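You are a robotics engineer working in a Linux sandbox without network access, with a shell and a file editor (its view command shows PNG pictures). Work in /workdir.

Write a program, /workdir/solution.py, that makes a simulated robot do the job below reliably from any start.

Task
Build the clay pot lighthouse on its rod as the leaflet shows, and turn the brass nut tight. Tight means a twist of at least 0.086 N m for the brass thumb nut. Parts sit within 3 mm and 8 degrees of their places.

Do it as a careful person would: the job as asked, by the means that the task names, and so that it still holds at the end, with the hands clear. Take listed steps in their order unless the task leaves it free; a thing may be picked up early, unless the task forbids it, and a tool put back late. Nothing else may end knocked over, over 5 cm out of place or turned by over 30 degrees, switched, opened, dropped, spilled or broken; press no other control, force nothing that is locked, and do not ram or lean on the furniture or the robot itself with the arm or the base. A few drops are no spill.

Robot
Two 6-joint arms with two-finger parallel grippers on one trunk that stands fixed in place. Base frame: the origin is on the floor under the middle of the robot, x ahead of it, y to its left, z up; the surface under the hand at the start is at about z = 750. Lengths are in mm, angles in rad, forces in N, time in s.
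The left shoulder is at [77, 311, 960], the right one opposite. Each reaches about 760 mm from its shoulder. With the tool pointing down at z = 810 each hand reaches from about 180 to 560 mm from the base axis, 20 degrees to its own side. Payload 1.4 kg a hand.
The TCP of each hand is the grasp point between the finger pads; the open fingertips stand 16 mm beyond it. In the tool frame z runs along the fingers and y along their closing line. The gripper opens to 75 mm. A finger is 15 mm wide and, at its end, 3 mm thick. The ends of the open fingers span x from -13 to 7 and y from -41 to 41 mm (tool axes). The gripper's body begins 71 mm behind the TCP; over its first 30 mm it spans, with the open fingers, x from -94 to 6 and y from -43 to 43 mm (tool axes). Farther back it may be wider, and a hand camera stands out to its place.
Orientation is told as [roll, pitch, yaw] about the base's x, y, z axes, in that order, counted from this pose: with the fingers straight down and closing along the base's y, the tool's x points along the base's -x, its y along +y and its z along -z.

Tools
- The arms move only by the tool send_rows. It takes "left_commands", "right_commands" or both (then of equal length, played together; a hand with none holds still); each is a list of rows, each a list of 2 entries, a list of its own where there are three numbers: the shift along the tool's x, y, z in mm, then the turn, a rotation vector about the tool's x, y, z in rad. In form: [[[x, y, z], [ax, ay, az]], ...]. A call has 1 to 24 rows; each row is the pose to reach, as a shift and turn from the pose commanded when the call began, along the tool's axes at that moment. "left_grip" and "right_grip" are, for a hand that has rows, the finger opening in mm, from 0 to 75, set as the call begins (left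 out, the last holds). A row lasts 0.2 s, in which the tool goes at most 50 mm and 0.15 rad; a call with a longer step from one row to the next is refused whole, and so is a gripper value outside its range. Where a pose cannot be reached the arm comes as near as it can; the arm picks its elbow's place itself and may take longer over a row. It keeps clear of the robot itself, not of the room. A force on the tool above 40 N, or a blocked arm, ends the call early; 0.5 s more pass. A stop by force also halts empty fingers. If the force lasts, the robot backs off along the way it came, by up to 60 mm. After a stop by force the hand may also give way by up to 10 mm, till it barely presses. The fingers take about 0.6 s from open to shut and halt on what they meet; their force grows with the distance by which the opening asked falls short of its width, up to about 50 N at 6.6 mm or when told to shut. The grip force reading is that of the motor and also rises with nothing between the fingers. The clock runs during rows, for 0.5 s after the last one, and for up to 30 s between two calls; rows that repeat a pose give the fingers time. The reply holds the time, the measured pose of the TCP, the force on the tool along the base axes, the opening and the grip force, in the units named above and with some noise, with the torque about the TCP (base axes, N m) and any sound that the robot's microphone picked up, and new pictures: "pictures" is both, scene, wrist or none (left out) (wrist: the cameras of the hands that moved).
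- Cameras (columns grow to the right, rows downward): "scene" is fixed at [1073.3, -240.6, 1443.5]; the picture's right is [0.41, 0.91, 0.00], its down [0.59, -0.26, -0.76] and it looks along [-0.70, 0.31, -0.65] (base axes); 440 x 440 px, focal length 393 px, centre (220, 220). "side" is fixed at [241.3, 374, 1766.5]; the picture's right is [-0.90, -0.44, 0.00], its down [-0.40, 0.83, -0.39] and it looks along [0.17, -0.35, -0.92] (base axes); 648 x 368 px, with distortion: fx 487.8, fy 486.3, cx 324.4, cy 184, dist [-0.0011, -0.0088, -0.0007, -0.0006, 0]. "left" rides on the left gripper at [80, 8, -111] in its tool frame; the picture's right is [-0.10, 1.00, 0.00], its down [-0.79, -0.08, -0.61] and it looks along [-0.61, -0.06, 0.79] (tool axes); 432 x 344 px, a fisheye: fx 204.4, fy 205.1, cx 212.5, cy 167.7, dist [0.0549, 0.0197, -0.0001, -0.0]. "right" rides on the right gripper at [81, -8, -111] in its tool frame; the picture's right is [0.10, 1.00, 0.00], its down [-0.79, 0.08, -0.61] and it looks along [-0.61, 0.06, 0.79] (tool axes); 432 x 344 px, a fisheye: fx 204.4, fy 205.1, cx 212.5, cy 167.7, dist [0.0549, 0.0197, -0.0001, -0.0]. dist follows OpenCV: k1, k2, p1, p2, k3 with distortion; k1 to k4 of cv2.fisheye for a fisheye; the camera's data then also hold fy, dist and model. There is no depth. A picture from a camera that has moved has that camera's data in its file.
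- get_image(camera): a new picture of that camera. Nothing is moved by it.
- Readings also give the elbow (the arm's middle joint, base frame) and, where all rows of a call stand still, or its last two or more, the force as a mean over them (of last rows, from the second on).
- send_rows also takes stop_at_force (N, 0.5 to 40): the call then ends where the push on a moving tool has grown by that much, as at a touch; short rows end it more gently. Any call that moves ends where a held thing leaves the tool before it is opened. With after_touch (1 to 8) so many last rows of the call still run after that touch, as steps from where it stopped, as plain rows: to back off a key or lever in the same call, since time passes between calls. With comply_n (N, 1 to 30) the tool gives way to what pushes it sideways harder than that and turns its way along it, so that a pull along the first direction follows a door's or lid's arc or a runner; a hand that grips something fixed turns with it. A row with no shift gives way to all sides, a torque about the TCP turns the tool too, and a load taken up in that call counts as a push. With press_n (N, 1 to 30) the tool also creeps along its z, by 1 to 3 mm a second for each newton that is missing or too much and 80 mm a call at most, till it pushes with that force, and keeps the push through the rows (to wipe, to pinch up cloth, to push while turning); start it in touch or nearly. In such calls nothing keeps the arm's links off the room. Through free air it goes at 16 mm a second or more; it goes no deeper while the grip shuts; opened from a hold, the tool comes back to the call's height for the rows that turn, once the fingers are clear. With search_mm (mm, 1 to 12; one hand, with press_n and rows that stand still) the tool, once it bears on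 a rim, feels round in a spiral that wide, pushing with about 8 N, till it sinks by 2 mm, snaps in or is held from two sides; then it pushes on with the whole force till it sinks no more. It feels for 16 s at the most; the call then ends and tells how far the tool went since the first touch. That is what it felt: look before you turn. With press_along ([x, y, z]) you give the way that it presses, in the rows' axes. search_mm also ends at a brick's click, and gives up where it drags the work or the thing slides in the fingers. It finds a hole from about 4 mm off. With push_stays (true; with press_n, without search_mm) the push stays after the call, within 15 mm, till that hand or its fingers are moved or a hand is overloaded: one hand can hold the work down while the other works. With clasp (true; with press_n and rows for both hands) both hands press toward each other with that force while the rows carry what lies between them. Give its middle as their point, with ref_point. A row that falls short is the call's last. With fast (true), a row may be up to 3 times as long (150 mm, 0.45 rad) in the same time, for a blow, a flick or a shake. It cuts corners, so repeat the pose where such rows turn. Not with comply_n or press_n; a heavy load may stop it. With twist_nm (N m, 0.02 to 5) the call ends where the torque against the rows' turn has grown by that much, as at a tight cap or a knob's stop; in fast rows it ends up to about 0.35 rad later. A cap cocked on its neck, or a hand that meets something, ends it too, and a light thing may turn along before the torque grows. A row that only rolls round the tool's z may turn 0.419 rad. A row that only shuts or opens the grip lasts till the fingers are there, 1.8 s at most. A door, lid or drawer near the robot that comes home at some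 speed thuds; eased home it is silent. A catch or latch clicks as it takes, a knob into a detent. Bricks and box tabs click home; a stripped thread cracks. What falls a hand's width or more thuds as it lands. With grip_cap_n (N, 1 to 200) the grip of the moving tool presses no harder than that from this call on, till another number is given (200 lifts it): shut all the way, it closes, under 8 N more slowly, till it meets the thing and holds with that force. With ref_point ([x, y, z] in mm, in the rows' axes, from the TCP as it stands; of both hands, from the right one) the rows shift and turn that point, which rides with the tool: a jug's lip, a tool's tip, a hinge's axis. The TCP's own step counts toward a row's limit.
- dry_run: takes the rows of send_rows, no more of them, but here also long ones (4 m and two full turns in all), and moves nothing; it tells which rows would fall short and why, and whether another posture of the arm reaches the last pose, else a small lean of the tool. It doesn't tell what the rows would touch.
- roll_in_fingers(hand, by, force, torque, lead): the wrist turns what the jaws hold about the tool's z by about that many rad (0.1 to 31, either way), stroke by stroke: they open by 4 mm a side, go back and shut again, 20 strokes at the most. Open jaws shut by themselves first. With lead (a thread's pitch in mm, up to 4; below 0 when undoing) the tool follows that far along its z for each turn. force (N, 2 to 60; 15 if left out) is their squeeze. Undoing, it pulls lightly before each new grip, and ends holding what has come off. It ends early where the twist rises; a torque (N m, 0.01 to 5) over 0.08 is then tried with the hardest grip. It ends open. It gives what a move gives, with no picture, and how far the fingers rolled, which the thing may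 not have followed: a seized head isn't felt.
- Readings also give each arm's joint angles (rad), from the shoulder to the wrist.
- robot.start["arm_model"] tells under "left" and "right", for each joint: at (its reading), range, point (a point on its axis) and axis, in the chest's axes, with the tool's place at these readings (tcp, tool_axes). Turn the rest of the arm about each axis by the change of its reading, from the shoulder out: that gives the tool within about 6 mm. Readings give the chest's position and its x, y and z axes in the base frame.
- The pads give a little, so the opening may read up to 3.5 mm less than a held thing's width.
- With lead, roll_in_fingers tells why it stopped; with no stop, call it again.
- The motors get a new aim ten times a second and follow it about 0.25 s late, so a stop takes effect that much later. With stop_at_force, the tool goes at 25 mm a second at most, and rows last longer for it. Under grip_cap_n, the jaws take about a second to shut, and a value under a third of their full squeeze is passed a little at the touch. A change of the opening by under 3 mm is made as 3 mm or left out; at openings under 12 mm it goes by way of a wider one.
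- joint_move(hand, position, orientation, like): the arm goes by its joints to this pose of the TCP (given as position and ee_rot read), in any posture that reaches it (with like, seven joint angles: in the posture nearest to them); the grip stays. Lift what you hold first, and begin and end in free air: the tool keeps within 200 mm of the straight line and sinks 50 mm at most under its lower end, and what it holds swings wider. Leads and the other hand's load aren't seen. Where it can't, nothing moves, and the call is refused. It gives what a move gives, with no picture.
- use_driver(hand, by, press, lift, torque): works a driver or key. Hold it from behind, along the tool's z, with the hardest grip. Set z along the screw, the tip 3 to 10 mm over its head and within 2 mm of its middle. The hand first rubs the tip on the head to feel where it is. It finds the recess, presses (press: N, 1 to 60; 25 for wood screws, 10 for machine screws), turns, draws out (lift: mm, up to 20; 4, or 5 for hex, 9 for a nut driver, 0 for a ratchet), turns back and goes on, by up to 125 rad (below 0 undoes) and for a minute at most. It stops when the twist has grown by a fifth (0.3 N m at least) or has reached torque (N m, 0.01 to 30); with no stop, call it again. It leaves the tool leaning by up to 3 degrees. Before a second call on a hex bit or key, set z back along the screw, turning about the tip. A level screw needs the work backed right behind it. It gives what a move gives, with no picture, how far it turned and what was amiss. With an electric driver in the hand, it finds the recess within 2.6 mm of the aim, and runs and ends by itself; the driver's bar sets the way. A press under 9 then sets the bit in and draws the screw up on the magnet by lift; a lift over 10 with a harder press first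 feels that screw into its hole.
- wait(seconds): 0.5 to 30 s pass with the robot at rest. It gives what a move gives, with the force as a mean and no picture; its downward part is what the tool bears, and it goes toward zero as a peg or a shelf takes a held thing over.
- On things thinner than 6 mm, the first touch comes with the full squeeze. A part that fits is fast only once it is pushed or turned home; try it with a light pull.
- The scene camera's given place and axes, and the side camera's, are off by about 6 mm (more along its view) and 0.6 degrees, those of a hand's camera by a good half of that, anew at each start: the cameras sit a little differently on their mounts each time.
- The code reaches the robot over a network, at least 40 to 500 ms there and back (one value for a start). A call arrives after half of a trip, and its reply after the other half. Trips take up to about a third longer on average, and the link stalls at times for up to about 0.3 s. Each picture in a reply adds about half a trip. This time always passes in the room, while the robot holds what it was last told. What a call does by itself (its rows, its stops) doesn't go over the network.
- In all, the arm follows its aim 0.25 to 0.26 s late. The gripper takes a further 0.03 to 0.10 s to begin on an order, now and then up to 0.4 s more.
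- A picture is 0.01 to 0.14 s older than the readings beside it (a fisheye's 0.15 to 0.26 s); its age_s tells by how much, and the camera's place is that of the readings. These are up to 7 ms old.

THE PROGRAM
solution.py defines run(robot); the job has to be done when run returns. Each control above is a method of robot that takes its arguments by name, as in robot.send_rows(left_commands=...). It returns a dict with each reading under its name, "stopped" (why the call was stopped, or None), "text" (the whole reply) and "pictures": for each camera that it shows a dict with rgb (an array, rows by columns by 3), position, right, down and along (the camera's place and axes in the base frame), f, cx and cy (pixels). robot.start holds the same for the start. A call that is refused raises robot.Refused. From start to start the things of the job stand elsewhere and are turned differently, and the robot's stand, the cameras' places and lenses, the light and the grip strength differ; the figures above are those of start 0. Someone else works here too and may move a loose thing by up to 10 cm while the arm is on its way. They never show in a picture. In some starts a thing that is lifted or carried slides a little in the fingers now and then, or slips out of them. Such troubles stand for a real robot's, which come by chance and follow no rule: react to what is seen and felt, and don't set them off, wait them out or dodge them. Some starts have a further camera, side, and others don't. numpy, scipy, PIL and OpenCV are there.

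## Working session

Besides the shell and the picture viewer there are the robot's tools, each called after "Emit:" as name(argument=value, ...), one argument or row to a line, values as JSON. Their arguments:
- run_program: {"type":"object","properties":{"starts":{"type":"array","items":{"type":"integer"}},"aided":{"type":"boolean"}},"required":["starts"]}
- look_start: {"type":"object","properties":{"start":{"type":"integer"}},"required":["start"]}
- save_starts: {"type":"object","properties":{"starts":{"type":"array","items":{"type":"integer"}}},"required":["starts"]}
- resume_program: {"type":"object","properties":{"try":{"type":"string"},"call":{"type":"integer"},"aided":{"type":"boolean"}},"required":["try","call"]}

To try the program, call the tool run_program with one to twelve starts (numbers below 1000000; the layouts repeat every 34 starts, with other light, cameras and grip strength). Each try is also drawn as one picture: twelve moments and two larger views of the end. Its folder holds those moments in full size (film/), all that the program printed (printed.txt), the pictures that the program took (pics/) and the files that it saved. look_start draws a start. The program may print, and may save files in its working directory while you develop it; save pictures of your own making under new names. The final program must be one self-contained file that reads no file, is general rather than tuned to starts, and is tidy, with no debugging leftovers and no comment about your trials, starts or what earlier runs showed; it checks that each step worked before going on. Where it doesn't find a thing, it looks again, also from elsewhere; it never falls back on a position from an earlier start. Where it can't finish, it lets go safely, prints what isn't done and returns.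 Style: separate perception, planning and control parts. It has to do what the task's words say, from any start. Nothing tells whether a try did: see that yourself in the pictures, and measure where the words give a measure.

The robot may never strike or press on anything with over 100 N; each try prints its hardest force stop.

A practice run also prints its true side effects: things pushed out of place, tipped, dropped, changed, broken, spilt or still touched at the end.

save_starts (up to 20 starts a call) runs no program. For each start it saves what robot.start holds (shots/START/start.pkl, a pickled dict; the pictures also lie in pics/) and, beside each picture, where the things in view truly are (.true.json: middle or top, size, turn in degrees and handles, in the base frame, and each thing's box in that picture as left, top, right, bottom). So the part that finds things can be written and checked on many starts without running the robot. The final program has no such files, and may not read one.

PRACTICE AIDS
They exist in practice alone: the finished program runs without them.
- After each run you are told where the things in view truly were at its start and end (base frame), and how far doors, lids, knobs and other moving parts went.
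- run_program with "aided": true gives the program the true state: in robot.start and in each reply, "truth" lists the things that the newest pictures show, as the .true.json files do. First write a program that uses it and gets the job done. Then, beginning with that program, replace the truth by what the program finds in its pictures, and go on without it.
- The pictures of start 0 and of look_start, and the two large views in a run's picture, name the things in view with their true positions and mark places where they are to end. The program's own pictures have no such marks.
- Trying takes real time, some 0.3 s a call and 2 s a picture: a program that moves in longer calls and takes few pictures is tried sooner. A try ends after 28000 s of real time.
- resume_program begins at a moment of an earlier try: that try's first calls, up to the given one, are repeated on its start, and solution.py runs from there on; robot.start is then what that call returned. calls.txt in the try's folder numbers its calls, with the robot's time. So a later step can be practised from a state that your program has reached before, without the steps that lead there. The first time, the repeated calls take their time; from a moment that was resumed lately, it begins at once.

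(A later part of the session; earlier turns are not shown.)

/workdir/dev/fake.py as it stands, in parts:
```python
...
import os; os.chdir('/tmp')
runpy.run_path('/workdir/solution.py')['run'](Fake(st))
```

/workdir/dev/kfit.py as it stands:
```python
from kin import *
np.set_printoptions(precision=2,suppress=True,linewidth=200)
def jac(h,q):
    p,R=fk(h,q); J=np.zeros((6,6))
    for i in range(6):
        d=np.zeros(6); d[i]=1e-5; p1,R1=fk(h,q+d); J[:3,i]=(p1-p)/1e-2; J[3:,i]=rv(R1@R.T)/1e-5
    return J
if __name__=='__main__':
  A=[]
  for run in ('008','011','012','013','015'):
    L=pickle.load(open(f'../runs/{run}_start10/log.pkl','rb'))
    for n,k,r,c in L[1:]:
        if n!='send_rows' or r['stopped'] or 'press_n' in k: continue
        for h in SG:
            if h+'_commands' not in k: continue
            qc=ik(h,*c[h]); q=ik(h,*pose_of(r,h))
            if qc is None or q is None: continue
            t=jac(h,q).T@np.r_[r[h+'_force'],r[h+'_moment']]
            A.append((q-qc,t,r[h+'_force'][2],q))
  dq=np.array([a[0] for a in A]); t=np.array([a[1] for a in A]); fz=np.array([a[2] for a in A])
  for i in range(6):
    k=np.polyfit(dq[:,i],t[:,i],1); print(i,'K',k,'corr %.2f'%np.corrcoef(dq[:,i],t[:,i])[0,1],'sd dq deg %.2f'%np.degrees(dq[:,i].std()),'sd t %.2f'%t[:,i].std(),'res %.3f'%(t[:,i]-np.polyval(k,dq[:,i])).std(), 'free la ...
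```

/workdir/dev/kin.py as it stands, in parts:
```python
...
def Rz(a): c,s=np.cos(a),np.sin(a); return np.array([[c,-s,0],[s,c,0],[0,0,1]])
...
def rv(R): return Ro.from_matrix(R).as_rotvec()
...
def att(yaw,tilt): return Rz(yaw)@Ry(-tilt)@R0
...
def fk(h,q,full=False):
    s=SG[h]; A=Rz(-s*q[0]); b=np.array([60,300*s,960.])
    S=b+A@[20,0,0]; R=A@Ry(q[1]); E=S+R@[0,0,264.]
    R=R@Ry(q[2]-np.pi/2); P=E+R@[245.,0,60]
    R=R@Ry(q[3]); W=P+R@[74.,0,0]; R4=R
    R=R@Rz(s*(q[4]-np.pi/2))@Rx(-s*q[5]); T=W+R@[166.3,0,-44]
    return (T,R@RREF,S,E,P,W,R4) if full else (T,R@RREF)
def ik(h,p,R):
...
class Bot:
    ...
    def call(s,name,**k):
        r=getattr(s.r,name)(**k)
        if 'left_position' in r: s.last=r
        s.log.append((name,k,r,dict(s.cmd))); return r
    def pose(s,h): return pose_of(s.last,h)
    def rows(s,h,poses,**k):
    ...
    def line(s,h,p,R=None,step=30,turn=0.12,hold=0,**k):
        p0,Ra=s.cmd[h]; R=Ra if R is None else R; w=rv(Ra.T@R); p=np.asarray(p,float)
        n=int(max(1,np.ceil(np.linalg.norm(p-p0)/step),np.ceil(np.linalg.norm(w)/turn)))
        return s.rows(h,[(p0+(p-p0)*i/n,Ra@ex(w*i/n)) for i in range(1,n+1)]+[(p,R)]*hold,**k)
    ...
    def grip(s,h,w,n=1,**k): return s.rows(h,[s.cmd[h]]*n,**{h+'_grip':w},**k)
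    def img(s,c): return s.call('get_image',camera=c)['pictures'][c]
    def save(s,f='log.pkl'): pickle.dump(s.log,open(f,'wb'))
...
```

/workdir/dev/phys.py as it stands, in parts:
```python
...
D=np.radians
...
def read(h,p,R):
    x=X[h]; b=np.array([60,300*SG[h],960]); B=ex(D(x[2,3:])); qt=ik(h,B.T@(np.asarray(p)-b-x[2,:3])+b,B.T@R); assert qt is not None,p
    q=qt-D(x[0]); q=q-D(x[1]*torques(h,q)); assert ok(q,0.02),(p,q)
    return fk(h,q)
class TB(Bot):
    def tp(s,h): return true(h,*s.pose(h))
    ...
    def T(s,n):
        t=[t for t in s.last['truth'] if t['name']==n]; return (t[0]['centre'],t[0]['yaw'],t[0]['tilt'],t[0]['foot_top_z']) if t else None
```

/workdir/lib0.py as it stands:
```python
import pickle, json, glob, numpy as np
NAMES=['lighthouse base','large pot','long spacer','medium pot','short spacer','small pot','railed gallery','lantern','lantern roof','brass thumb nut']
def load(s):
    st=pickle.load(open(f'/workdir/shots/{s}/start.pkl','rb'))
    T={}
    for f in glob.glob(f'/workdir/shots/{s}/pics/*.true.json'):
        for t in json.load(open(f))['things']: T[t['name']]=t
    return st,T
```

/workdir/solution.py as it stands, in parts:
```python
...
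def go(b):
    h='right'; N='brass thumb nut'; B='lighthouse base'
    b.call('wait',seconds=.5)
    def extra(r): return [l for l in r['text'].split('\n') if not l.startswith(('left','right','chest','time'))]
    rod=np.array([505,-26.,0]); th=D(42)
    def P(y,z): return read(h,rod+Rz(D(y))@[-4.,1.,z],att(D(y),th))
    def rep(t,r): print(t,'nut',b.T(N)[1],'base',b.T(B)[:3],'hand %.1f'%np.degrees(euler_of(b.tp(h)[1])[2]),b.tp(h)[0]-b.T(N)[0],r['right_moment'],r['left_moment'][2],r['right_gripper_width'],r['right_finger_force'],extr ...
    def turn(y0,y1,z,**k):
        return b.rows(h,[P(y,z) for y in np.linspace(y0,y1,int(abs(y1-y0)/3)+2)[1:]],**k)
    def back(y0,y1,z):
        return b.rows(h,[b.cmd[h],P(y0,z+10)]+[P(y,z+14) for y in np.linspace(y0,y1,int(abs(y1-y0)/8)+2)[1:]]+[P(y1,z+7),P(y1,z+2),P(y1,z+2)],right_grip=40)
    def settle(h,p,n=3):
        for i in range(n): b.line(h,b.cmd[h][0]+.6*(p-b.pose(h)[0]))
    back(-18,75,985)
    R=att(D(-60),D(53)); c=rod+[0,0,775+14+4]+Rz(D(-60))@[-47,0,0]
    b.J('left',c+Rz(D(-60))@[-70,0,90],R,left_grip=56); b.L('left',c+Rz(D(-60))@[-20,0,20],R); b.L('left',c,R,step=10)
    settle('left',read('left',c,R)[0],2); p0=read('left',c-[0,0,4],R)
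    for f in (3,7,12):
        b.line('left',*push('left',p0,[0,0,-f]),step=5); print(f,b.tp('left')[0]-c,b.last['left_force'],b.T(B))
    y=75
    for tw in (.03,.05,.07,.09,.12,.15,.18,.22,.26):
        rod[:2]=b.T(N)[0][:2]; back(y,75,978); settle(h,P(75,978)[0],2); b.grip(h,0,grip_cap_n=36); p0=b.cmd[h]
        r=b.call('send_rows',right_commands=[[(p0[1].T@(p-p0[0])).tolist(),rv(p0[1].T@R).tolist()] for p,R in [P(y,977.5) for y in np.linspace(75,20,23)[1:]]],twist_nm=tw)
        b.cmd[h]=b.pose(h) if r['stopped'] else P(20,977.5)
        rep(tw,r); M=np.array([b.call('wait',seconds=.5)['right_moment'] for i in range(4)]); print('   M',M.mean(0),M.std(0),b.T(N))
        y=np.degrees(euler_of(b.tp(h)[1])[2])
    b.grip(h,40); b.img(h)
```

View /workdir/v.png

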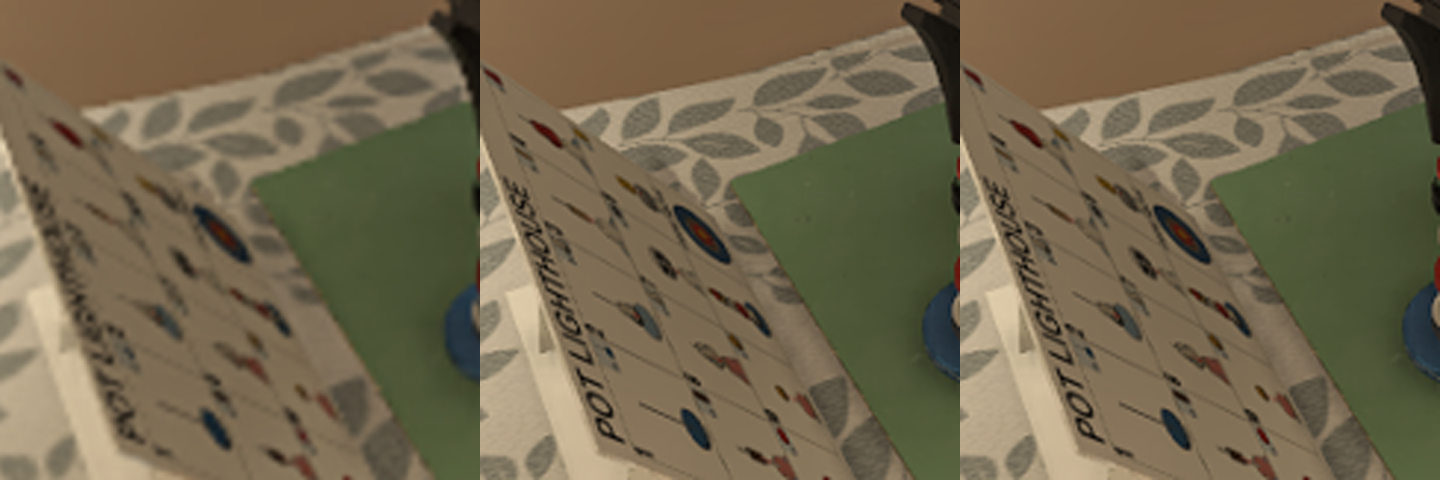

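```bash
cd /workdir; python - <<'EOF'
s=open('/workdir/solution.py').read()
a=s.index("    y=75\n"); 
s=s[:a]+'''    y=75
    for cap in (30,30,30,30,30,45,45,200,200):
        rod[:2]=b.T(N)[0][:2]; back(y,75,978); settle(h,P(75,978)[0],2); b.grip(h,0,grip_cap_n=cap); print('cap',cap,b.T(N),b.T(B),b.last['left_force'])
        for y in range(60,14,-15):
            r=turn(y+15,y,977); print('  rel',(215-b.T(N)[1]+b.T(B)[1])%360,'base',b.T(B)[1],'lag %.1f'%np.degrees(rv(b.pose(h)[1]@b.cmd[h][1].T)[2]),r['right_moment'],b.call('wait',seconds=.5)['right_moment'][2],extra(r))
    b.grip(h,40); b.img(h)
'''
s=s.replace("for f in (3,7,12):","for f in (3,8,14):").replace("[-47,0,0]","[-45,0,0]").replace("left_grip=56","left_grip=66")
open('/workdir/solution.py','w').write(s)
EOF
```

```text
(no output)
```

Emit:
resume_program(
  try="runs/013_start10",
  call=456,
  aided=true,
)

```text
start 10: the program ran to its end; ended at 786 s after 120 calls; force stops 0; side effects: tower pot big is still touched; tower base is still touched; picture: runs/018_start10/film.png
truly, at the start (base frame, mm): lighthouse base middle [493.0, -25.0, 866.0], turned -172.0 degrees; large pot middle [517.0, 330.0, 789.0], turned 49.0 degrees; long spacer middle [453.0, -160.0, 779.0], turned 93.0 degrees; medium pot middle [528.0, -318.0, 784.0], turned 60.0 degrees; short spacer middle [392.0, -86.0, 775.0], turned 116.0 degrees; small pot middle [350.0, 302.0, 779.0], turned -148.0 degrees; railed gallery middle [437.0, -327.0, 767.0], turned 16.0 degrees; lantern middle [438.0, 307.0, 772.0], turned 4.0 degrees; lantern roof middle [304.0, 69.0, 768.0], turned -68.0 degrees; brass thumb nut middle [371.0, -304.0, 768.0], turned -25.0 degrees; statice sprig middle [591.0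, 449.0, 793.0], turned 180.0 degrees; bunny tail middle [604.0, 473.0, 799.0], turned 180.0 degrees; green project board middle [451.0, 24.0, 754.0], turned -87.0 degrees; cotton boll middle [598.0, 487.0, 791.0], turned 180.0 degrees; straw flower middle [620.0, 454.0, 799.0], turned 180.0 degrees; dried flower pot middle [612.0, 462.0, 770.0], turned 180.0 degrees
truly, at the end (base frame, mm): lighthouse base middle [494.0, -26.0, 866.0], turned 166.0 degrees; large pot middle [494.0, -26.0, 805.0], turned 15.0 degrees; medium pot middle [493.0, -26.0, 855.0], turned 99.0 degrees; small pot middle [494.0, -25.0, 895.0], turned 168.0 degrees; railed gallery middle [494.0, -25.0, 922.0], turned 41.0 degrees; lantern middle [494.0, -25.0, 932.0], turned -104.0 degrees; lantern roof middle [494.0, -25.0, 954.0], turned -87.0 degrees; brass thumb nut middle [494.0, -26.0, 972.0], turned 173.0 degrees; green project board middle [452.0, 24.0, 754.0], turned -87.0 degrees; pot lighthouse leaflet middle [758.0, -66.0, 883.0], turned -89.0 degrees; statice sprig middle [591.0, 449.0, 793.0], turned 180.0 degrees; seed head middle [606.0, 446.0, 794.0], turned 180.0 degrees; label sheet middle [762.0, 363.0, 758.0], turned 179.0 degrees
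.0, 0, [964.0, 982.0]) ([505.0, -26.0, 866.0], -176.0, 0, [759.0, 972.0]) [0.3, 0.3, 12.6]
  rel 80.0 base -176.0 lag 1.0 [0.05, -0.02, 0.17] 0.08 []
  rel 85.0 base -177.0 lag 1.1 [0.1, 0.07, 0.1] 0.05 []
  rel 86.0 base -177.0 lag 1.1 [-0.03, -0.06, 0.05] 0.02 []
  rel 86.0 base -177.0 lag 0.9 [-0.07, -0.04, 0.07] 0.05 []
cap 30 ([505.0, -26.0, 973.0], -48.0, 0, [964.0, 982.0]) ([505.0, -26.0, 866.0], -177.0, 0, [759.0, 972.0]) [-0.3, 0.4, 14.3]
  rel 100.0 base -177.0 lag 0.9 [0.05, -0.09, 0.02] 0.04 []
  rel 115.0 base -177.0 lag 0.7 [0.01, 0.07, 0.06] 0.01 []
  rel 130.0 base -177.0 lag 0.8 [0.03, -0.03, 0.05] 0.01 []
  rel 145.0 base -177.0 lag 0.6 [0.17, -0.05, 0.05] 0.03 []
cap 30 ([505.0, -26.0, 972.0], -107.0, 0, [963.0, 981.0]) ([505.0, -26.0, 866.0], -177.0, 0, [759.0, 972.0]) [-0.5, 0.1, 11.6]
  rel 145.0 base -177.0 lag 1.0 [-0.01, 0.01, 0.05] 0.03 []
  rel 144.0 base -178.0 lag 1.0 [0.0, 0.0, 0.04] 0.07 []
  rel 145.0 base -178.0 lag 1.1 [-0.03, 0.0, 0.18] 0.07 []
  rel 145.0 base -178.0 lag 1.2 [0.0, -0.01, 0.1] 0.03 []
cap 45 ([504.0, -26.0, 972.0], -108.0, 0, [963.0, 982.0]) ([504.0, -26.0, 866.0], -178.0, 0, [759.0, 972.0]) [-0.3, -0.6, 12.9]
  rel 145.0 base -178.0 lag 1.5 [-0.02, -0.03, 0.03] 0.04 []
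  rel 145.0 base -179.0 lag 1.2 [-0.04, -0.04, 0.09] 0.09 []
  rel 146.0 base 180.0 lag 1.7 [0.08, -0.08, 0.23] 0.11 []
  rel 147.0 base 175.0 lag 1.5 [-0.02, -0.05, 0.12] 0.08 []
cap 45 ([499.0, -25.0, 972.0], -117.0, 0, [963.0, 981.0]) ([499.0, -25.0, 866.0], 175.0, 0, [759.0, 972.0]) [-0.4, 0.5, 13.3]
  rel 147.0 base 174.0 lag 1.2 [-0.01, 0.05, 0.23] 0.1 []
  rel 147.0 base 173.0 lag 1.6 [-0.04, -0.03, 0.08] 0.1 []
  rel 148.0 base 173.0 lag 1.1 [0.13, 0.04, 0.2] 0.11 []
  rel 148.0 base 169.0 lag 1.9 [-0.04, 0.03, 0.15] 0.16 []
cap 200 ([495.0, -25.0, 972.0], -124.0, 0, [963.0, 981.0]) ([495.0, -25.0, 866.0], 169.0, 0, [759.0, 972.0]) [-0.3, 0.2, 13.6]
  rel 162.0 base 169.0 lag 0.7 [0.06, -0.17, 0.05] 0.0 []
  rel 177.0 base 169.0 lag 0.7 [0.19, -0.02, 0.0] 0.04 []
  rel 191.0 base 169.0 lag 0.6 [0.02, -0.01, 0.05] 0.05 []
  rel 206.0 base 169.0 lag 0.5 [0.07, 0.07, 0.03] 0.04 []
cap 200 ([495.0, -25.0, 972.0], 178.0, 0, [963.0, 981.0]) ([495.0, -25.0, 866.0], 169.0, 0, [759.0, 972.0]) [-0.5, -0.2, 12.1]
  rel 206.0 base 167.0 lag 1.5 [-0.05, 0.07, 0.13] 0.11 []
  rel 207.0 base 167.0 lag 2.1 [0.07, 0.08, 0.31] 0.21 []
  rel 207.0 base 166.0 lag 1.0 [0.07, 0.14, 0.09] 0.06 []
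  rel 208.0 base 166.0 lag 1.8 [0.03, 0.06, 0.19] 0.16 []
```

```bash
cd /workdir; cat runs/018_start10/printed.txt | cut -c1-400 | head -24
```

```text
3 [ 0.04  1.08 -2.62] [-0.4, -0.3, 3.7] ([505.0, -26.0, 866.0], -176.0, 0, [759.0, 972.0])
8 [-0.94  0.91 -4.17] [0.2, 0.5, 7.5] ([505.0, -26.0, 866.0], -176.0, 0, [759.0, 972.0])
14 [-3.61  1.55 -7.5 ] [-0.2, 0.2, 13.4] ([505.0, -26.0, 866.0], -176.0, 0, [759.0, 972.0])
cap 30 ([505.0, -26.0, 973.0], 39.0, 0, [964.0, 982.0]) ([505.0, -26.0, 866.0], -176.0, 0, [759.0, 972.0]) [0.7, 0.1, 12.3]
  rel 14.0 base -176.0 lag 0.4 [-0.01, -0.04, -0.03] 0.04 []
  rel 29.0 base -176.0 lag 0.4 [-0.05, -0.01, 0.02] -0.01 []
  rel 43.0 base -176.0 lag 0.7 [-0.09, -0.03, 0.12] 0.04 []
  rel 56.0 base -176.0 lag 0.6 [0.0, -0.02, 0.02] 0.03 []
cap 30 ([505.0, -26.0, 973.0], -17.0, 0, [964.0, 982.0]) ([505.0, -26.0, 866.0], -176.0, 0, [759.0, 972.0]) [-0.2, 0.2, 13.3]
  rel 65.0 base -176.0 lag 1.0 [0.03, 0.03, 0.03] 0.0 []
  rel 68.0 base -176.0 lag 1.1 [-0.03, -0.04, 0.08] 0.04 []
  rel 79.0 base -176.0 lag 1.1 [-0.08, -0.01, 0.04] 0.05 []
  rel 80.0 base -176.0 lag 1.2 [-0.04, 0.07, 0.09] 0.06 []
cap 30 ([505.0, -26.0, 973.0], -41.0, 0, [964.0, 982.0]) ([505.0, -26.0, 866.0], -176.0, 0, [759.0, 972.0]) [0.3, 0.3, 12.6]
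  rel 80.0 base -176.0 lag 1.0 [0.05, -0.02, 0.17] 0.08 []
  rel 85.0 base -177.0 lag 1.1 [0.1, 0.07, 0.1] 0.05 []
  rel 86.0 base -177.0 lag 1.1 [-0.03, -0.06, 0.05] 0.02 []
  rel 86.0 base -177.0 lag 0.9 [-0.07, -0.04, 0.07] 0.05 []
cap 30 ([505.0, -26.0, 973.0], -48.0, 0, [964.0, 982.0]) ([505.0, -26.0, 866.0], -177.0, 0, [759.0, 972.0]) [-0.3, 0.4, 14.3]
  rel 100.0 base -177.0 lag 0.9 [0.05, -0.09, 0.02] 0.04 []
  rel 115.0 base -177.0 lag 0.7 [0.01, 0.07, 0.06] 0.01 []
  rel 130.0 base -177.0 lag 0.8 [0.03, -0.03, 0.05] 0.01 []
  rel 145.0 base -177.0 lag 0.6 [0.17, -0.05, 0.05] 0.03 []
cap 30 ([505.0, -26.0, 972.0], -107.0, 0, [963.0, 981.0]) ([505.0, -26.0, 866.0], -177.0, 0, [759.0, 972.0]) [-0.5, 0.1, 11.6]
```

```bash
cd /workdir; python - <<'EOF'
s=open('/workdir/solution.py').read()
s=s.replace("for cap in (30,30,30,30,30,45,45,200,200):","for cap in [200]*13:").replace("for y in range(60,14,-15):","for y in (15,):").replace("turn(y+15,y,977)","turn(y+60,y,977)").replace("/3)+2)[1:]],**k)","/5)+2)[1:]],**k)")
s=s.replace("; print('cap',cap,b.T(N),b.T(B),b.last['left_force'])","").replace("'base',b.T(B)[1],","'base',b.T(B)[:2],b.T(N)[3],")
open('/workdir/solution.py','w').write(s)
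EOF
```

```text
(no output)
```

Emit:
resume_program(
  try="runs/013_start10",
  call=456,
  aided=true,
)

```text
start 10: the program ran to its end; ended at 757 s after 90 calls; force stops 0; side effects: tower pot big is still touched; tower base is still touched; picture: runs/019_start10/film.png
truly, at the start (base frame, mm): lighthouse base middle [493.0, -25.0, 866.0], turned -172.0 degrees; large pot middle [517.0, 330.0, 789.0], turned 49.0 degrees; long spacer middle [453.0, -160.0, 779.0], turned 93.0 degrees; medium pot middle [528.0, -318.0, 784.0], turned 60.0 degrees; short spacer middle [392.0, -86.0, 775.0], turned 116.0 degrees; small pot middle [350.0, 302.0, 779.0], turned -148.0 degrees; railed gallery middle [437.0, -327.0, 767.0], turned 16.0 degrees; lantern middle [438.0, 307.0, 772.0], turned 4.0 degrees; lantern roof middle [304.0, 69.0, 768.0], turned -68.0 degrees; brass thumb nut middle [371.0, -304.0, 768.0], turned -25.0 degrees; statice sprig middle [591.0, 449.0, 793.0], turned 180.0 degrees; bunny tail middle [604.0, 473.0, 799.0], turned 180.0 degrees; green project board middle [451.0, 24.0, 754.0], turned -87.0 degrees; cotton boll middle [598.0, 487.0, 791.0], turned 180.0 degrees; straw flower middle [620.0, 454.0, 799.0], turned 180.0 degrees; dried flower pot middle [612.0, 462.0, 770.0], turned 180.0 degrees
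truly, at the end (base frame, mm): lighthouse base middle [491.0, -26.0, 866.0], turned 148.0 degrees; large pot middle [491.0, -26.0, 805.0], turned -2.0 degrees; medium pot middle [490.0, -26.0, 855.0], turned 82.0 degrees; small pot middle [491.0, -25.0, 894.0], turned 151.0 degrees; railed gallery middle [491.0, -25.0, 922.0], turned 25.0 degrees; lantern middle [491.0, -25.0, 932.0], turned -121.0 degrees; lantern roof middle [491.0, -25.0, 954.0], turned -104.0 degrees; brass thumb nut middle [491.0, -26.0, 972.0], turned 137.0 degrees; green project board middle [452.0, 24.0, 754.0], turned -87.0 degrees; pot lighthouse leaflet middle [758.0, -66.0, 883.0], turned -89.0 degrees; statice sprig middle [591.0, 449.0, 793.0], turned 180.0 degrees; seed head middle [606.0, 446.0, 794.0], turned 180.0 degrees
3 [-0.08  1.39 -2.6 ] [-0.4, 0.1, 2.9] ([505.0, -26.0, 866.0], -176.0, 0, [759.0, 972.0])
8 [-0.75  1.78 -4.42] [-0.3, 0.7, 6.8] ([505.0, -26.0, 866.0], -176.0, 0, [759.0, 972.0])
14 [-4.49  0.28 -7.05] [0.3, -1.1, 13.0] ([505.0, -26.0, 866.0], -176.0, 0, [759.0, 972.0])
  rel 59.0 base ([505.0, -26.0, 866.0], -176.0) [964.0, 982.0] lag 0.6 [0.18, -0.01, 0.09] 0.03 []
  rel 108.0 base ([499.0, -24.0, 866.0], 175.0) [964.0, 982.0] lag 2.0 [0.12, -0.12, 0.32] 0.13 []
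  rel 167.0 base ([499.0, -24.0, 866.0], 175.0) [963.0, 981.0] lag 0.7 [0.07, -0.01, 0.02] -0.01 []
  rel 167.0 base ([495.0, -20.0, 866.0], 164.0) [963.0, 981.0] lag 2.5 [-0.13, 0.05, 0.18] 0.17 []
  rel 169.0 base ([494.0, -20.0, 866.0], 162.0) [963.0, 981.0] lag 1.3 [-0.01, -0.03, 0.16] 0.12 []
  rel 222.0 base ([494.0, -20.0, 866.0], 161.0) [963.0, 981.0] lag 0.8 [-0.02, -0.02, 0.1] 0.01 []
  rel 223.0 base ([493.0, -21.0, 866.0], 158.0) [963.0, 981.0] lag 1.8 [0.09, 0.07, 0.43] 0.22 []
  rel 224.0 base ([493.0, -21.0, 866.0], 156.0) [963.0, 981.0] lag 2.0 [0.27, 0.11, 0.33] 0.21 []
  rel 226.0 base ([493.0, -22.0, 866.0], 155.0) [963.0, 981.0] lag 2.2 [0.13, 0.02, 0.34] 0.31 []
  rel 227.0 base ([492.0, -23.0, 866.0], 154.0) [963.0, 981.0] lag 2.1 [0.04, 0.06, 0.29] 0.18 []
  rel 227.0 base ([491.0, -25.0, 866.0], 150.0) [963.0, 981.0] lag 1.3 [0.11, -0.01, 0.35] 0.13 []
  rel 227.0 base ([491.0, -25.0, 866.0], 149.0) [963.0, 981.0] lag 1.4 [-0.01, 0.03, 0.28] 0.14 []
  rel 226.0 base ([491.0, -26.0, 866.0], 148.0) [963.0, 981.0] lag 1.3 [-0.03, -0.04, 0.2] 0.13 []
```

```bash
cd /workdir; cat > solution.py <<'EOF'
import sys; sys.path.insert(0,'/workdir/dev')
from phys import *
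from kfit import jac
np.set_printoptions(precision=2,suppress=True,linewidth=200)
K=np.array([80,80,80,11,11,11.])
def push(h,pose,F,M=(0,0,0)):
    q=ik(h,*pose); return fk(h,q+jac(h,q).T@np.r_[F,M]/K)
def run(robot):
    b=TB(robot); b.cmd=dict(pickle.load(open('/workdir/runs/013_start10/log.pkl','rb'))[456-408-1][3])
    try: go(b)
    finally: b.save()
def go(b):
    h='right'; N='brass thumb nut'; B='lighthouse base'
    b.call('wait',seconds=.5)
    def extra(r): return [l for l in r['text'].split('\n') if not l.startswith(('left','right','chest','time'))]
    rod=np.array([505,-26.,0]); th=D(42)
    def P(y,z): return read(h,rod+Rz(D(y))@[-4.,1.,z],att(D(y),th))
    def back(y0,y1,z):
        return b.rows(h,[b.cmd[h],P(y0,z+10)]+[P(y,z+14) for y in np.linspace(y0,y1,int(abs(y1-y0)/8)+2)[1:]]+[P(y1,z+7),P(y1,z+2),P(y1,z+2)],right_grip=40)
    def settle(h,p,n=3):
        for i in range(n): b.line(h,b.cmd[h][0]+.6*(p-b.pose(h)[0]))
    y=-18
    for F in (10,10,10,14,14,14):
        rod[:2]=b.T(N)[0][:2]; back(y,75,978); settle(h,P(75,979)[0],2); b.grip(h,0,grip_cap_n=200)
        Q=lambda y,f: push(h,P(y,979-.25*f),[0,0,-f])
        r=b.rows(h,[Q(75,f) for f in np.linspace(0,F,6)[1:]]); print('F',F,r['right_force'],r['right_moment'],b.T(B),b.tp(h)[0]-b.T(N)[0])
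        for y in (50,25,0):
            r=b.rows(h,[Q(a,F) for a in np.linspace(y+25,y,6)[1:]])
            print('  rel',(215-b.T(N)[1]+b.T(B)[1])%360,'base',b.T(B)[:3],'lag %.1f'%np.degrees(rv(b.pose(h)[1]@P(y,979)[1].T)[2]),r['right_force'],r['right_moment'],b.tp(h)[0]-b.T(N)[0],extra(r))
        b.rows(h,[Q(0,f) for f in np.linspace(F,0,4)[1:]])
    b.grip(h,40); b.img(h)
EOF
```

```text
(no output)
```

Emit:
resume_program(
  try="runs/013_start10",
  call=456,
  aided=true,
)

```text
start 10: the program ran to its end; ended at 692 s after 57 calls; force stops 0; side effects: none; picture: runs/020_start10/film.png
truly, at the start (base frame, mm): lighthouse base middle [493.0, -25.0, 866.0], turned -172.0 degrees; large pot middle [517.0, 330.0, 789.0], turned 49.0 degrees; long spacer middle [453.0, -160.0, 779.0], turned 93.0 degrees; medium pot middle [528.0, -318.0, 784.0], turned 60.0 degrees; short spacer middle [392.0, -86.0, 775.0], turned 116.0 degrees; small pot middle [350.0, 302.0, 779.0], turned -148.0 degrees; railed gallery middle [437.0, -327.0, 767.0], turned 16.0 degrees; lantern middle [438.0, 307.0, 772.0], turned 4.0 degrees; lantern roof middle [304.0, 69.0, 768.0], turned -68.0 degrees; brass thumb nut middle [371.0, -304.0, 768.0], turned -25.0 degrees; statice sprig middle [591.0, 449.0, 793.0], turned 180.0 degrees; bunny tail middle [604.0, 473.0, 799.0], turned 180.0 degrees; green project board middle [451.0, 24.0, 754.0], turned -87.0 degrees; cotton boll middle [598.0, 487.0, 791.0], turned 180.0 degrees; straw flower middle [620.0, 454.0, 799.0], turned 180.0 degrees; dried flower pot middle [612.0, 462.0, 770.0], turned 180.0 degrees
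truly, at the end (base frame, mm): lighthouse base middle [508.0, -13.0, 866.0], turned 12.0 degrees; large pot middle [508.0, -12.0, 805.0], turned -138.0 degrees; medium pot middle [509.0, -12.0, 855.0], turned -54.0 degrees; small pot middle [509.0, -13.0, 895.0], turned 15.0 degrees; railed gallery middle [509.0, -13.0, 922.0], turned -111.0 degrees; lantern middle [509.0, -13.0, 932.0], turned 103.0 degrees; lantern roof middle [509.0, -13.0, 954.0], turned 121.0 degrees; brass thumb nut middle [508.0, -13.0, 972.0], turned -8.0 degrees; green project board middle [452.0, 24.0, 754.0], turned -87.0 degrees; pot lighthouse leaflet middle [758.0, -66.0, 883.0], turned -89.0 degrees
4] [-3.42 -1.45  3.78] []
  rel 72.0 base ([505.0, -26.0, 866.0], -176.0, 0) lag 0.8 [1.4, -0.5, 9.3] [0.12, 0.0, 0.2] [-4.    0.2   4.09] []
F 10 [0.2, 0.4, 11.1] [-0.01, 0.03, 0.01] ([505.0, -26.0, 866.0], -176.0, 0, [759.0, 972.0]) [-0.57 -4.44  1.34]
  rel 97.0 base ([505.0, -26.0, 866.0], -176.0, 0) lag 0.4 [-1.3, -2.0, 12.4] [0.12, -0.09, 0.06] [-3.38 -2.22  1.02] []
  rel 121.0 base ([505.0, -26.0, 866.0], -176.0, 0) lag 0.9 [-0.7, 0.5, 10.2] [-0.02, 0.02, 0.03] [-3.53 -1.14  2.47] []
  rel 147.0 base ([506.0, -26.0, 866.0], -176.0, 0) lag 0.4 [-2.1, -1.3, 7.5] [0.18, -0.12, 0.03] [-4.42  0.31  2.28] []
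F 10 [-0.1, -0.5, 10.6] [-0.04, 0.1, 0.03] ([505.0, -26.0, 866.0], -177.0, 0, [759.0, 972.0]) [-0.4  -3.    4.08]
  rel 146.0 base ([505.0, -21.0, 866.0], 161.0, 0) lag 1.8 [-0.1, -0.7, 8.5] [0.06, 0.0, 0.15] [-1.33 -2.62  4.06] []
  rel 147.0 base ([508.0, -20.0, 866.0], 137.0, 0) lag 1.5 [1.5, 1.0, 8.8] [-0.03, -0.04, 0.15] [-2.11 -1.97  3.99] []
  rel 147.0 base ([508.0, -20.0, 866.0], 113.0, 0) lag 1.4 [0.7, 0.5, 9.7] [-0.02, -0.02, 0.08] [-2.62 -1.3   4.43] []
F 14 [0.0, -0.5, 15.5] [-0.01, 0.21, 0.04] ([505.0, -22.0, 866.0], 112.0, 0, [759.0, 972.0]) [-0.73 -5.27  3.65]
  rel 155.0 base ([505.0, -22.0, 866.0], 112.0, 0) lag 0.6 [1.6, -0.2, 14.6] [0.09, 0.03, 0.07] [-3.16 -2.96  1.95] []
  rel 180.0 base ([505.0, -22.0, 866.0], 112.0, 0) lag 0.3 [-1.2, -1.1, 14.4] [0.06, 0.07, 0.07] [-4.54 -2.25  1.55] []
  rel 204.0 base ([505.0, -22.0, 866.0], 112.0, 0) lag 0.5 [-2.4, -3.0, 12.9] [0.09, -0.19, 0.1] [-3.92 -2.24  1.28] []
F 14 [-0.9, -0.3, 14.6] [0.01, 0.02, 0.0] ([505.0, -22.0, 866.0], 111.0, 0, [759.0, 972.0]) [-1.19 -5.68  1.11]
  rel 228.0 base ([505.0, -22.0, 866.0], 111.0, 0) lag 0.9 [0.6, -0.3, 13.9] [0.01, 0.05, 0.02] [-2.69 -4.07  1.55] []
  rel 235.0 base ([504.0, -17.0, 866.0], 104.0, 0) lag 1.7 [-2.7, -0.5, 11.8] [0.18, -0.12, 0.27] [-5.31 -3.7   0.29] []
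  rel 236.0 base ([509.0, -14.0, 866.0], 82.0, 0) lag 2.0 [0.8, 1.0, 11.3] [-0.06, 0.06, 0.28] [-5.62 -1.43  0.87] []
F 14 [0.4, 0.0, 16.5] [-0.1, 0.09, -0.02] ([504.0, -18.0, 866.0], 80.0, 0, [759.0, 972.0]) [-0.19 -3.84  4.19]
  rel 236.0 base ([505.0, -11.0, 866.0], 64.0, 0) lag 2.5 [-0.4, -0.2, 14.3] [0.0, -0.02, 0.23] [-2.31 -3.94  2.83] []
  rel 235.0 base ([508.0, -9.0, 866.0], 39.0, 0) lag 2.4 [-1.0, -1.9, 11.8] [0.13, -0.01, 0.43] [-4.09 -2.59  2.45] []
  rel 236.0 base ([511.0, -10.0, 866.0], 14.0, 0) lag 1.7 [-0.2, -0.9, 12.0] [-0.01, -0.05, 0.26] [-4.24 -1.95  2.87] []
```

```bash
cd /workdir; cat runs/020_start10/printed.txt | cut -c1-400 | head -12
```

```text
F 10 [2.4, -0.2, 12.5] [-0.04, 0.22, -0.03] ([505.0, -26.0, 866.0], -176.0, 0, [759.0, 972.0]) [-0.54 -4.46  4.32]
  rel 24.0 base ([505.0, -26.0, 866.0], -176.0, 0) lag 0.5 [1.9, -0.9, 10.5] [-0.07, 0.02, 0.06] [-1.73 -3.87  4.13] []
  rel 48.0 base ([505.0, -26.0, 866.0], -176.0, 0) lag 0.8 [-0.6, -1.0, 9.8] [0.06, 0.05, 0.04] [-3.42 -1.45  3.78] []
  rel 72.0 base ([505.0, -26.0, 866.0], -176.0, 0) lag 0.8 [1.4, -0.5, 9.3] [0.12, 0.0, 0.2] [-4.    0.2   4.09] []
F 10 [0.2, 0.4, 11.1] [-0.01, 0.03, 0.01] ([505.0, -26.0, 866.0], -176.0, 0, [759.0, 972.0]) [-0.57 -4.44  1.34]
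  rel 97.0 base ([505.0, -26.0, 866.0], -176.0, 0) lag 0.4 [-1.3, -2.0, 12.4] [0.12, -0.09, 0.06] [-3.38 -2.22  1.02] []
  rel 121.0 base ([505.0, -26.0, 866.0], -176.0, 0) lag 0.9 [-0.7, 0.5, 10.2] [-0.02, 0.02, 0.03] [-3.53 -1.14  2.47] []
  rel 147.0 base ([506.0, -26.0, 866.0], -176.0, 0) lag 0.4 [-2.1, -1.3, 7.5] [0.18, -0.12, 0.03] [-4.42  0.31  2.28] []
F 10 [-0.1, -0.5, 10.6] [-0.04, 0.1, 0.03] ([505.0, -26.0, 866.0], -177.0, 0, [759.0, 972.0]) [-0.4  -3.    4.08]
  rel 146.0 base ([505.0, -21.0, 866.0], 161.0, 0) lag 1.8 [-0.1, -0.7, 8.5] [0.06, 0.0, 0.15] [-1.33 -2.62  4.06] []
  rel 147.0 base ([508.0, -20.0, 866.0], 137.0, 0) lag 1.5 [1.5, 1.0, 8.8] [-0.03, -0.04, 0.15] [-2.11 -1.97  3.99] []
  rel 147.0 base ([508.0, -20.0, 866.0], 113.0, 0) lag 1.4 [0.7, 0.5, 9.7] [-0.02, -0.02, 0.08] [-2.62 -1.3   4.43] []
```

```bash
cd /workdir; python - <<'EOF'
import pickle,cv2,numpy as np
L=pickle.load(open('runs/012_start10/log.pkl','rb'))
I=[(i,k['camera'],r['pictures'][k['camera']]) for i,(n,k,r,c) in enumerate(L) if n=='get_image']
print([(j,i,c) for j,(i,c,p) in enumerate(I)])
print({k:v for k,v in I[0][2].items() if k!='rgb'})
sel=[2,6,7,17,18,50,51,61,62,72,73,83]
ims=[I[j][2]['rgb'][...,::-1] for j in sel]
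cv2.imwrite('v.png',np.vstack([np.hstack(ims[k:k+4]) for k in (0,4,8)]))
EOF
```

```text
[(0, 4, 'right'), (1, 7, 'right'), (2, 10, 'right'), (3, 13, 'right'), (4, 18, 'right'), (5, 19, 'left'), (6, 29, 'right'), (7, 30, 'left'), (8, 47, 'right'), (9, 50, 'right'), (10, 51, 'left'), (11, 56, 'right'), (12, 59, 'right'), (13, 63, 'right'), (14, 66, 'right'), (15, 72, 'right'), (16, 73, 'left'), (17, 83, 'right'), (18, 84, 'left'), (19, 96, 'right'), (20, 99, 'right'), (21, 100, 'left'), (22, 105, 'right'), (23, 107, 'right'), (24, 110, 'right'), (25, 113, 'right'), (26, 119, 'right'), (27, 120, 'left'), (28, 130, 'right'), (29, 131, 'left'), (30, 141, 'right'), (31, 144, 'right'), (32, 145, 'left'), (33, 150, 'left'), (34, 153, 'left'), (35, 158, 'left'), (36, 161, 'left'), (37, 166, 'left'), (38, 167, 'right'), (39, 177, 'left'), (40, 178, 'right'), (41, 187, 'left'), (42, 190, 'left'), (43, 191, 'right'), (44, 196, 'right'), (45, 199, 'right'), (46, 203, 'right'), (47, 206, 'right'), (48, 212, 'right'), (49, 213, 'left'), (50, 223, 'right'), (51, 224, 'left'), (52, 233, 'right'), (53, 236, 'right'), (54, 237, 'left'), (55, 242, 'left'), (56, 245, 'left'), (57, 248, 'left'), (58, 251, 'left'), (59, 257, 'left'), (60, 258, 'right'), (61, 267, 'left'), (62, 268, 'right'), (63, 275, 'left'), (64, 278, 'left'), (65, 279, 'right'), (66, 284, 'left'), (67, 287, 'left'), (68, 292, 'left'), (69, 295, 'left'), (70, 301, 'left'), (71, 302, 'right'), (72, 312, 'left'), (73, 313, 'right'), (74, 319, 'left'), (75, 322, 'left'), (76, 323, 'right'), (77, 328, 'right'), (78, 331, 'right'), (79, 334, 'right'), (80, 337, 'right'), (81, 343, 'right'), (82, 344, 'left'), (83, 354, 'right'), (84, 355, 'left'), (85, 357, 'right'), (86, 358, 'left')]
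{'position': array([ 321.3, -168.7,  938.6]), 'right': array([-0.0424,  0.9991, -0.0082]), 'down': array([0.1286, 0.0136, 0.9916]), 'along': array([ 0.9908,  0.041 , -0.129 ]), 'f': 204.4, 'cx': 212.5, 'cy': 167.7, 'fy': 205.1, 'dist': array([ 0.0549,  0.0197, -0.0001, -0.    ]), 'model': 'fisheye', 'age_s': 0.24}
```

View /workdir/v.png

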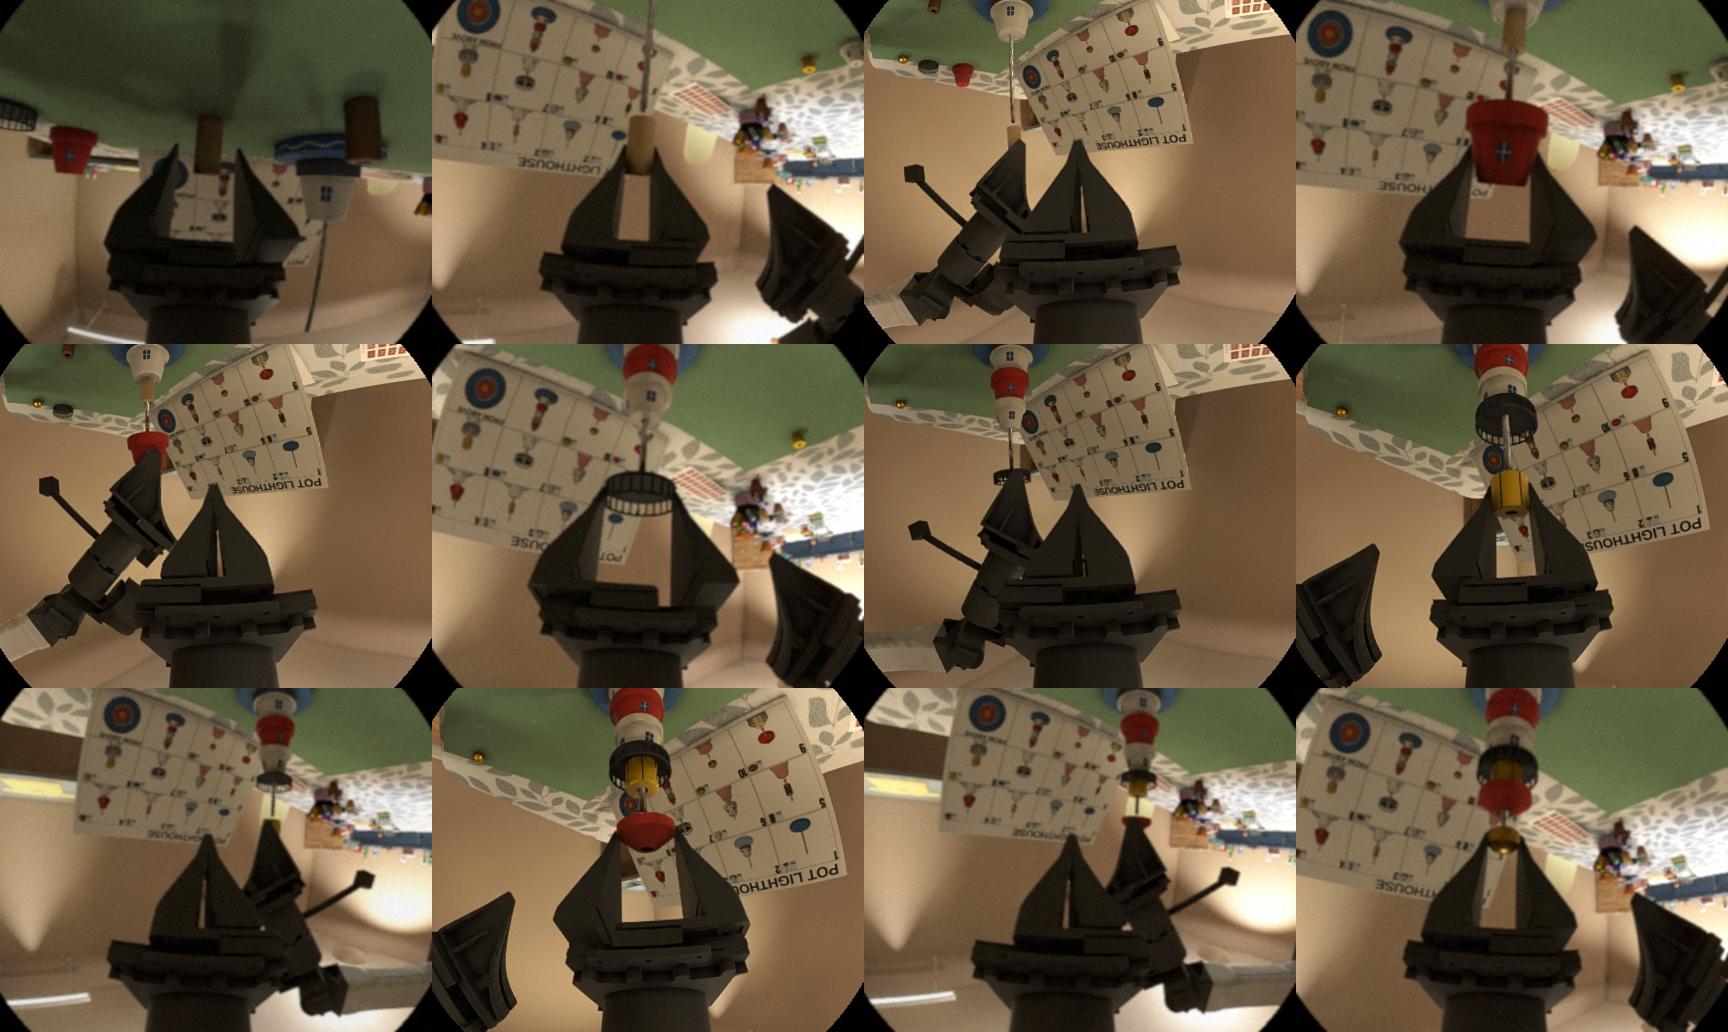

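```bash
cd /workdir; python - <<'EOF'
import pickle,cv2,numpy as np,sys
sys.path.insert(0,'dev')
from phys import *
from lib0 import load
S=[load(s)[0] for s in range(40)]
print(np.round([s['pictures']['left']['f'] for s in S[:5]],1))
def z(im,box,k=4):
    x0,y0,x1,y1=box; o=cv2.resize(((im[y0:y1,x0:x1,::-1]/255.)**.55*255).astype(np.uint8),None,fx=k,fy=k,interpolation=cv2.INTER_CUBIC)
    for x in range(x0+(-x0)%20,x1,20): cv2.putText(o,str(x),(int((x-x0+.5)*k),10),0,.35,(0,255,255)); cv2.line(o,(int((x-x0+.5)*k),0),(int((x-x0+.5)*k),6),(0,255,255))
    for y in range(y0+(-y0)%20,y1,20): cv2.putText(o,str(y),(0,int((y-y0+.5)*k)),0,.35,(0,255,255)); cv2.line(o,(0,int((y-y0+.5)*k)),(6,int((y-y0+.5)*k)),(0,255,255))
    return o
L=pickle.load(open('runs/012_start10/log.pkl','rb'))
I=[r['pictures'][k['camera']]['rgb'] for i,(n,k,r,c) in enumerate(L) if n=='get_image']
sh=[cv2.Laplacian(cv2.GaussianBlur(s['pictures']['left']['rgb'],(0,0),1),cv2.CV_32F).std() for s in S]; k=int(np.argmax(sh)); print(k)
a=z(S[k]['pictures']['left']['rgb'],(70,130,370,310)); b=z(I[51],(20,110,220,290)); c=z(I[61],(100,130,320,310))
cv2.imwrite('v.png',np.vstack([np.hstack([a,np.zeros((720,480,3),np.uint8)]),np.hstack([b,c])]))
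EOF
```

```text
[204.4 204.4 204.4 204.4 204.4]
2
```

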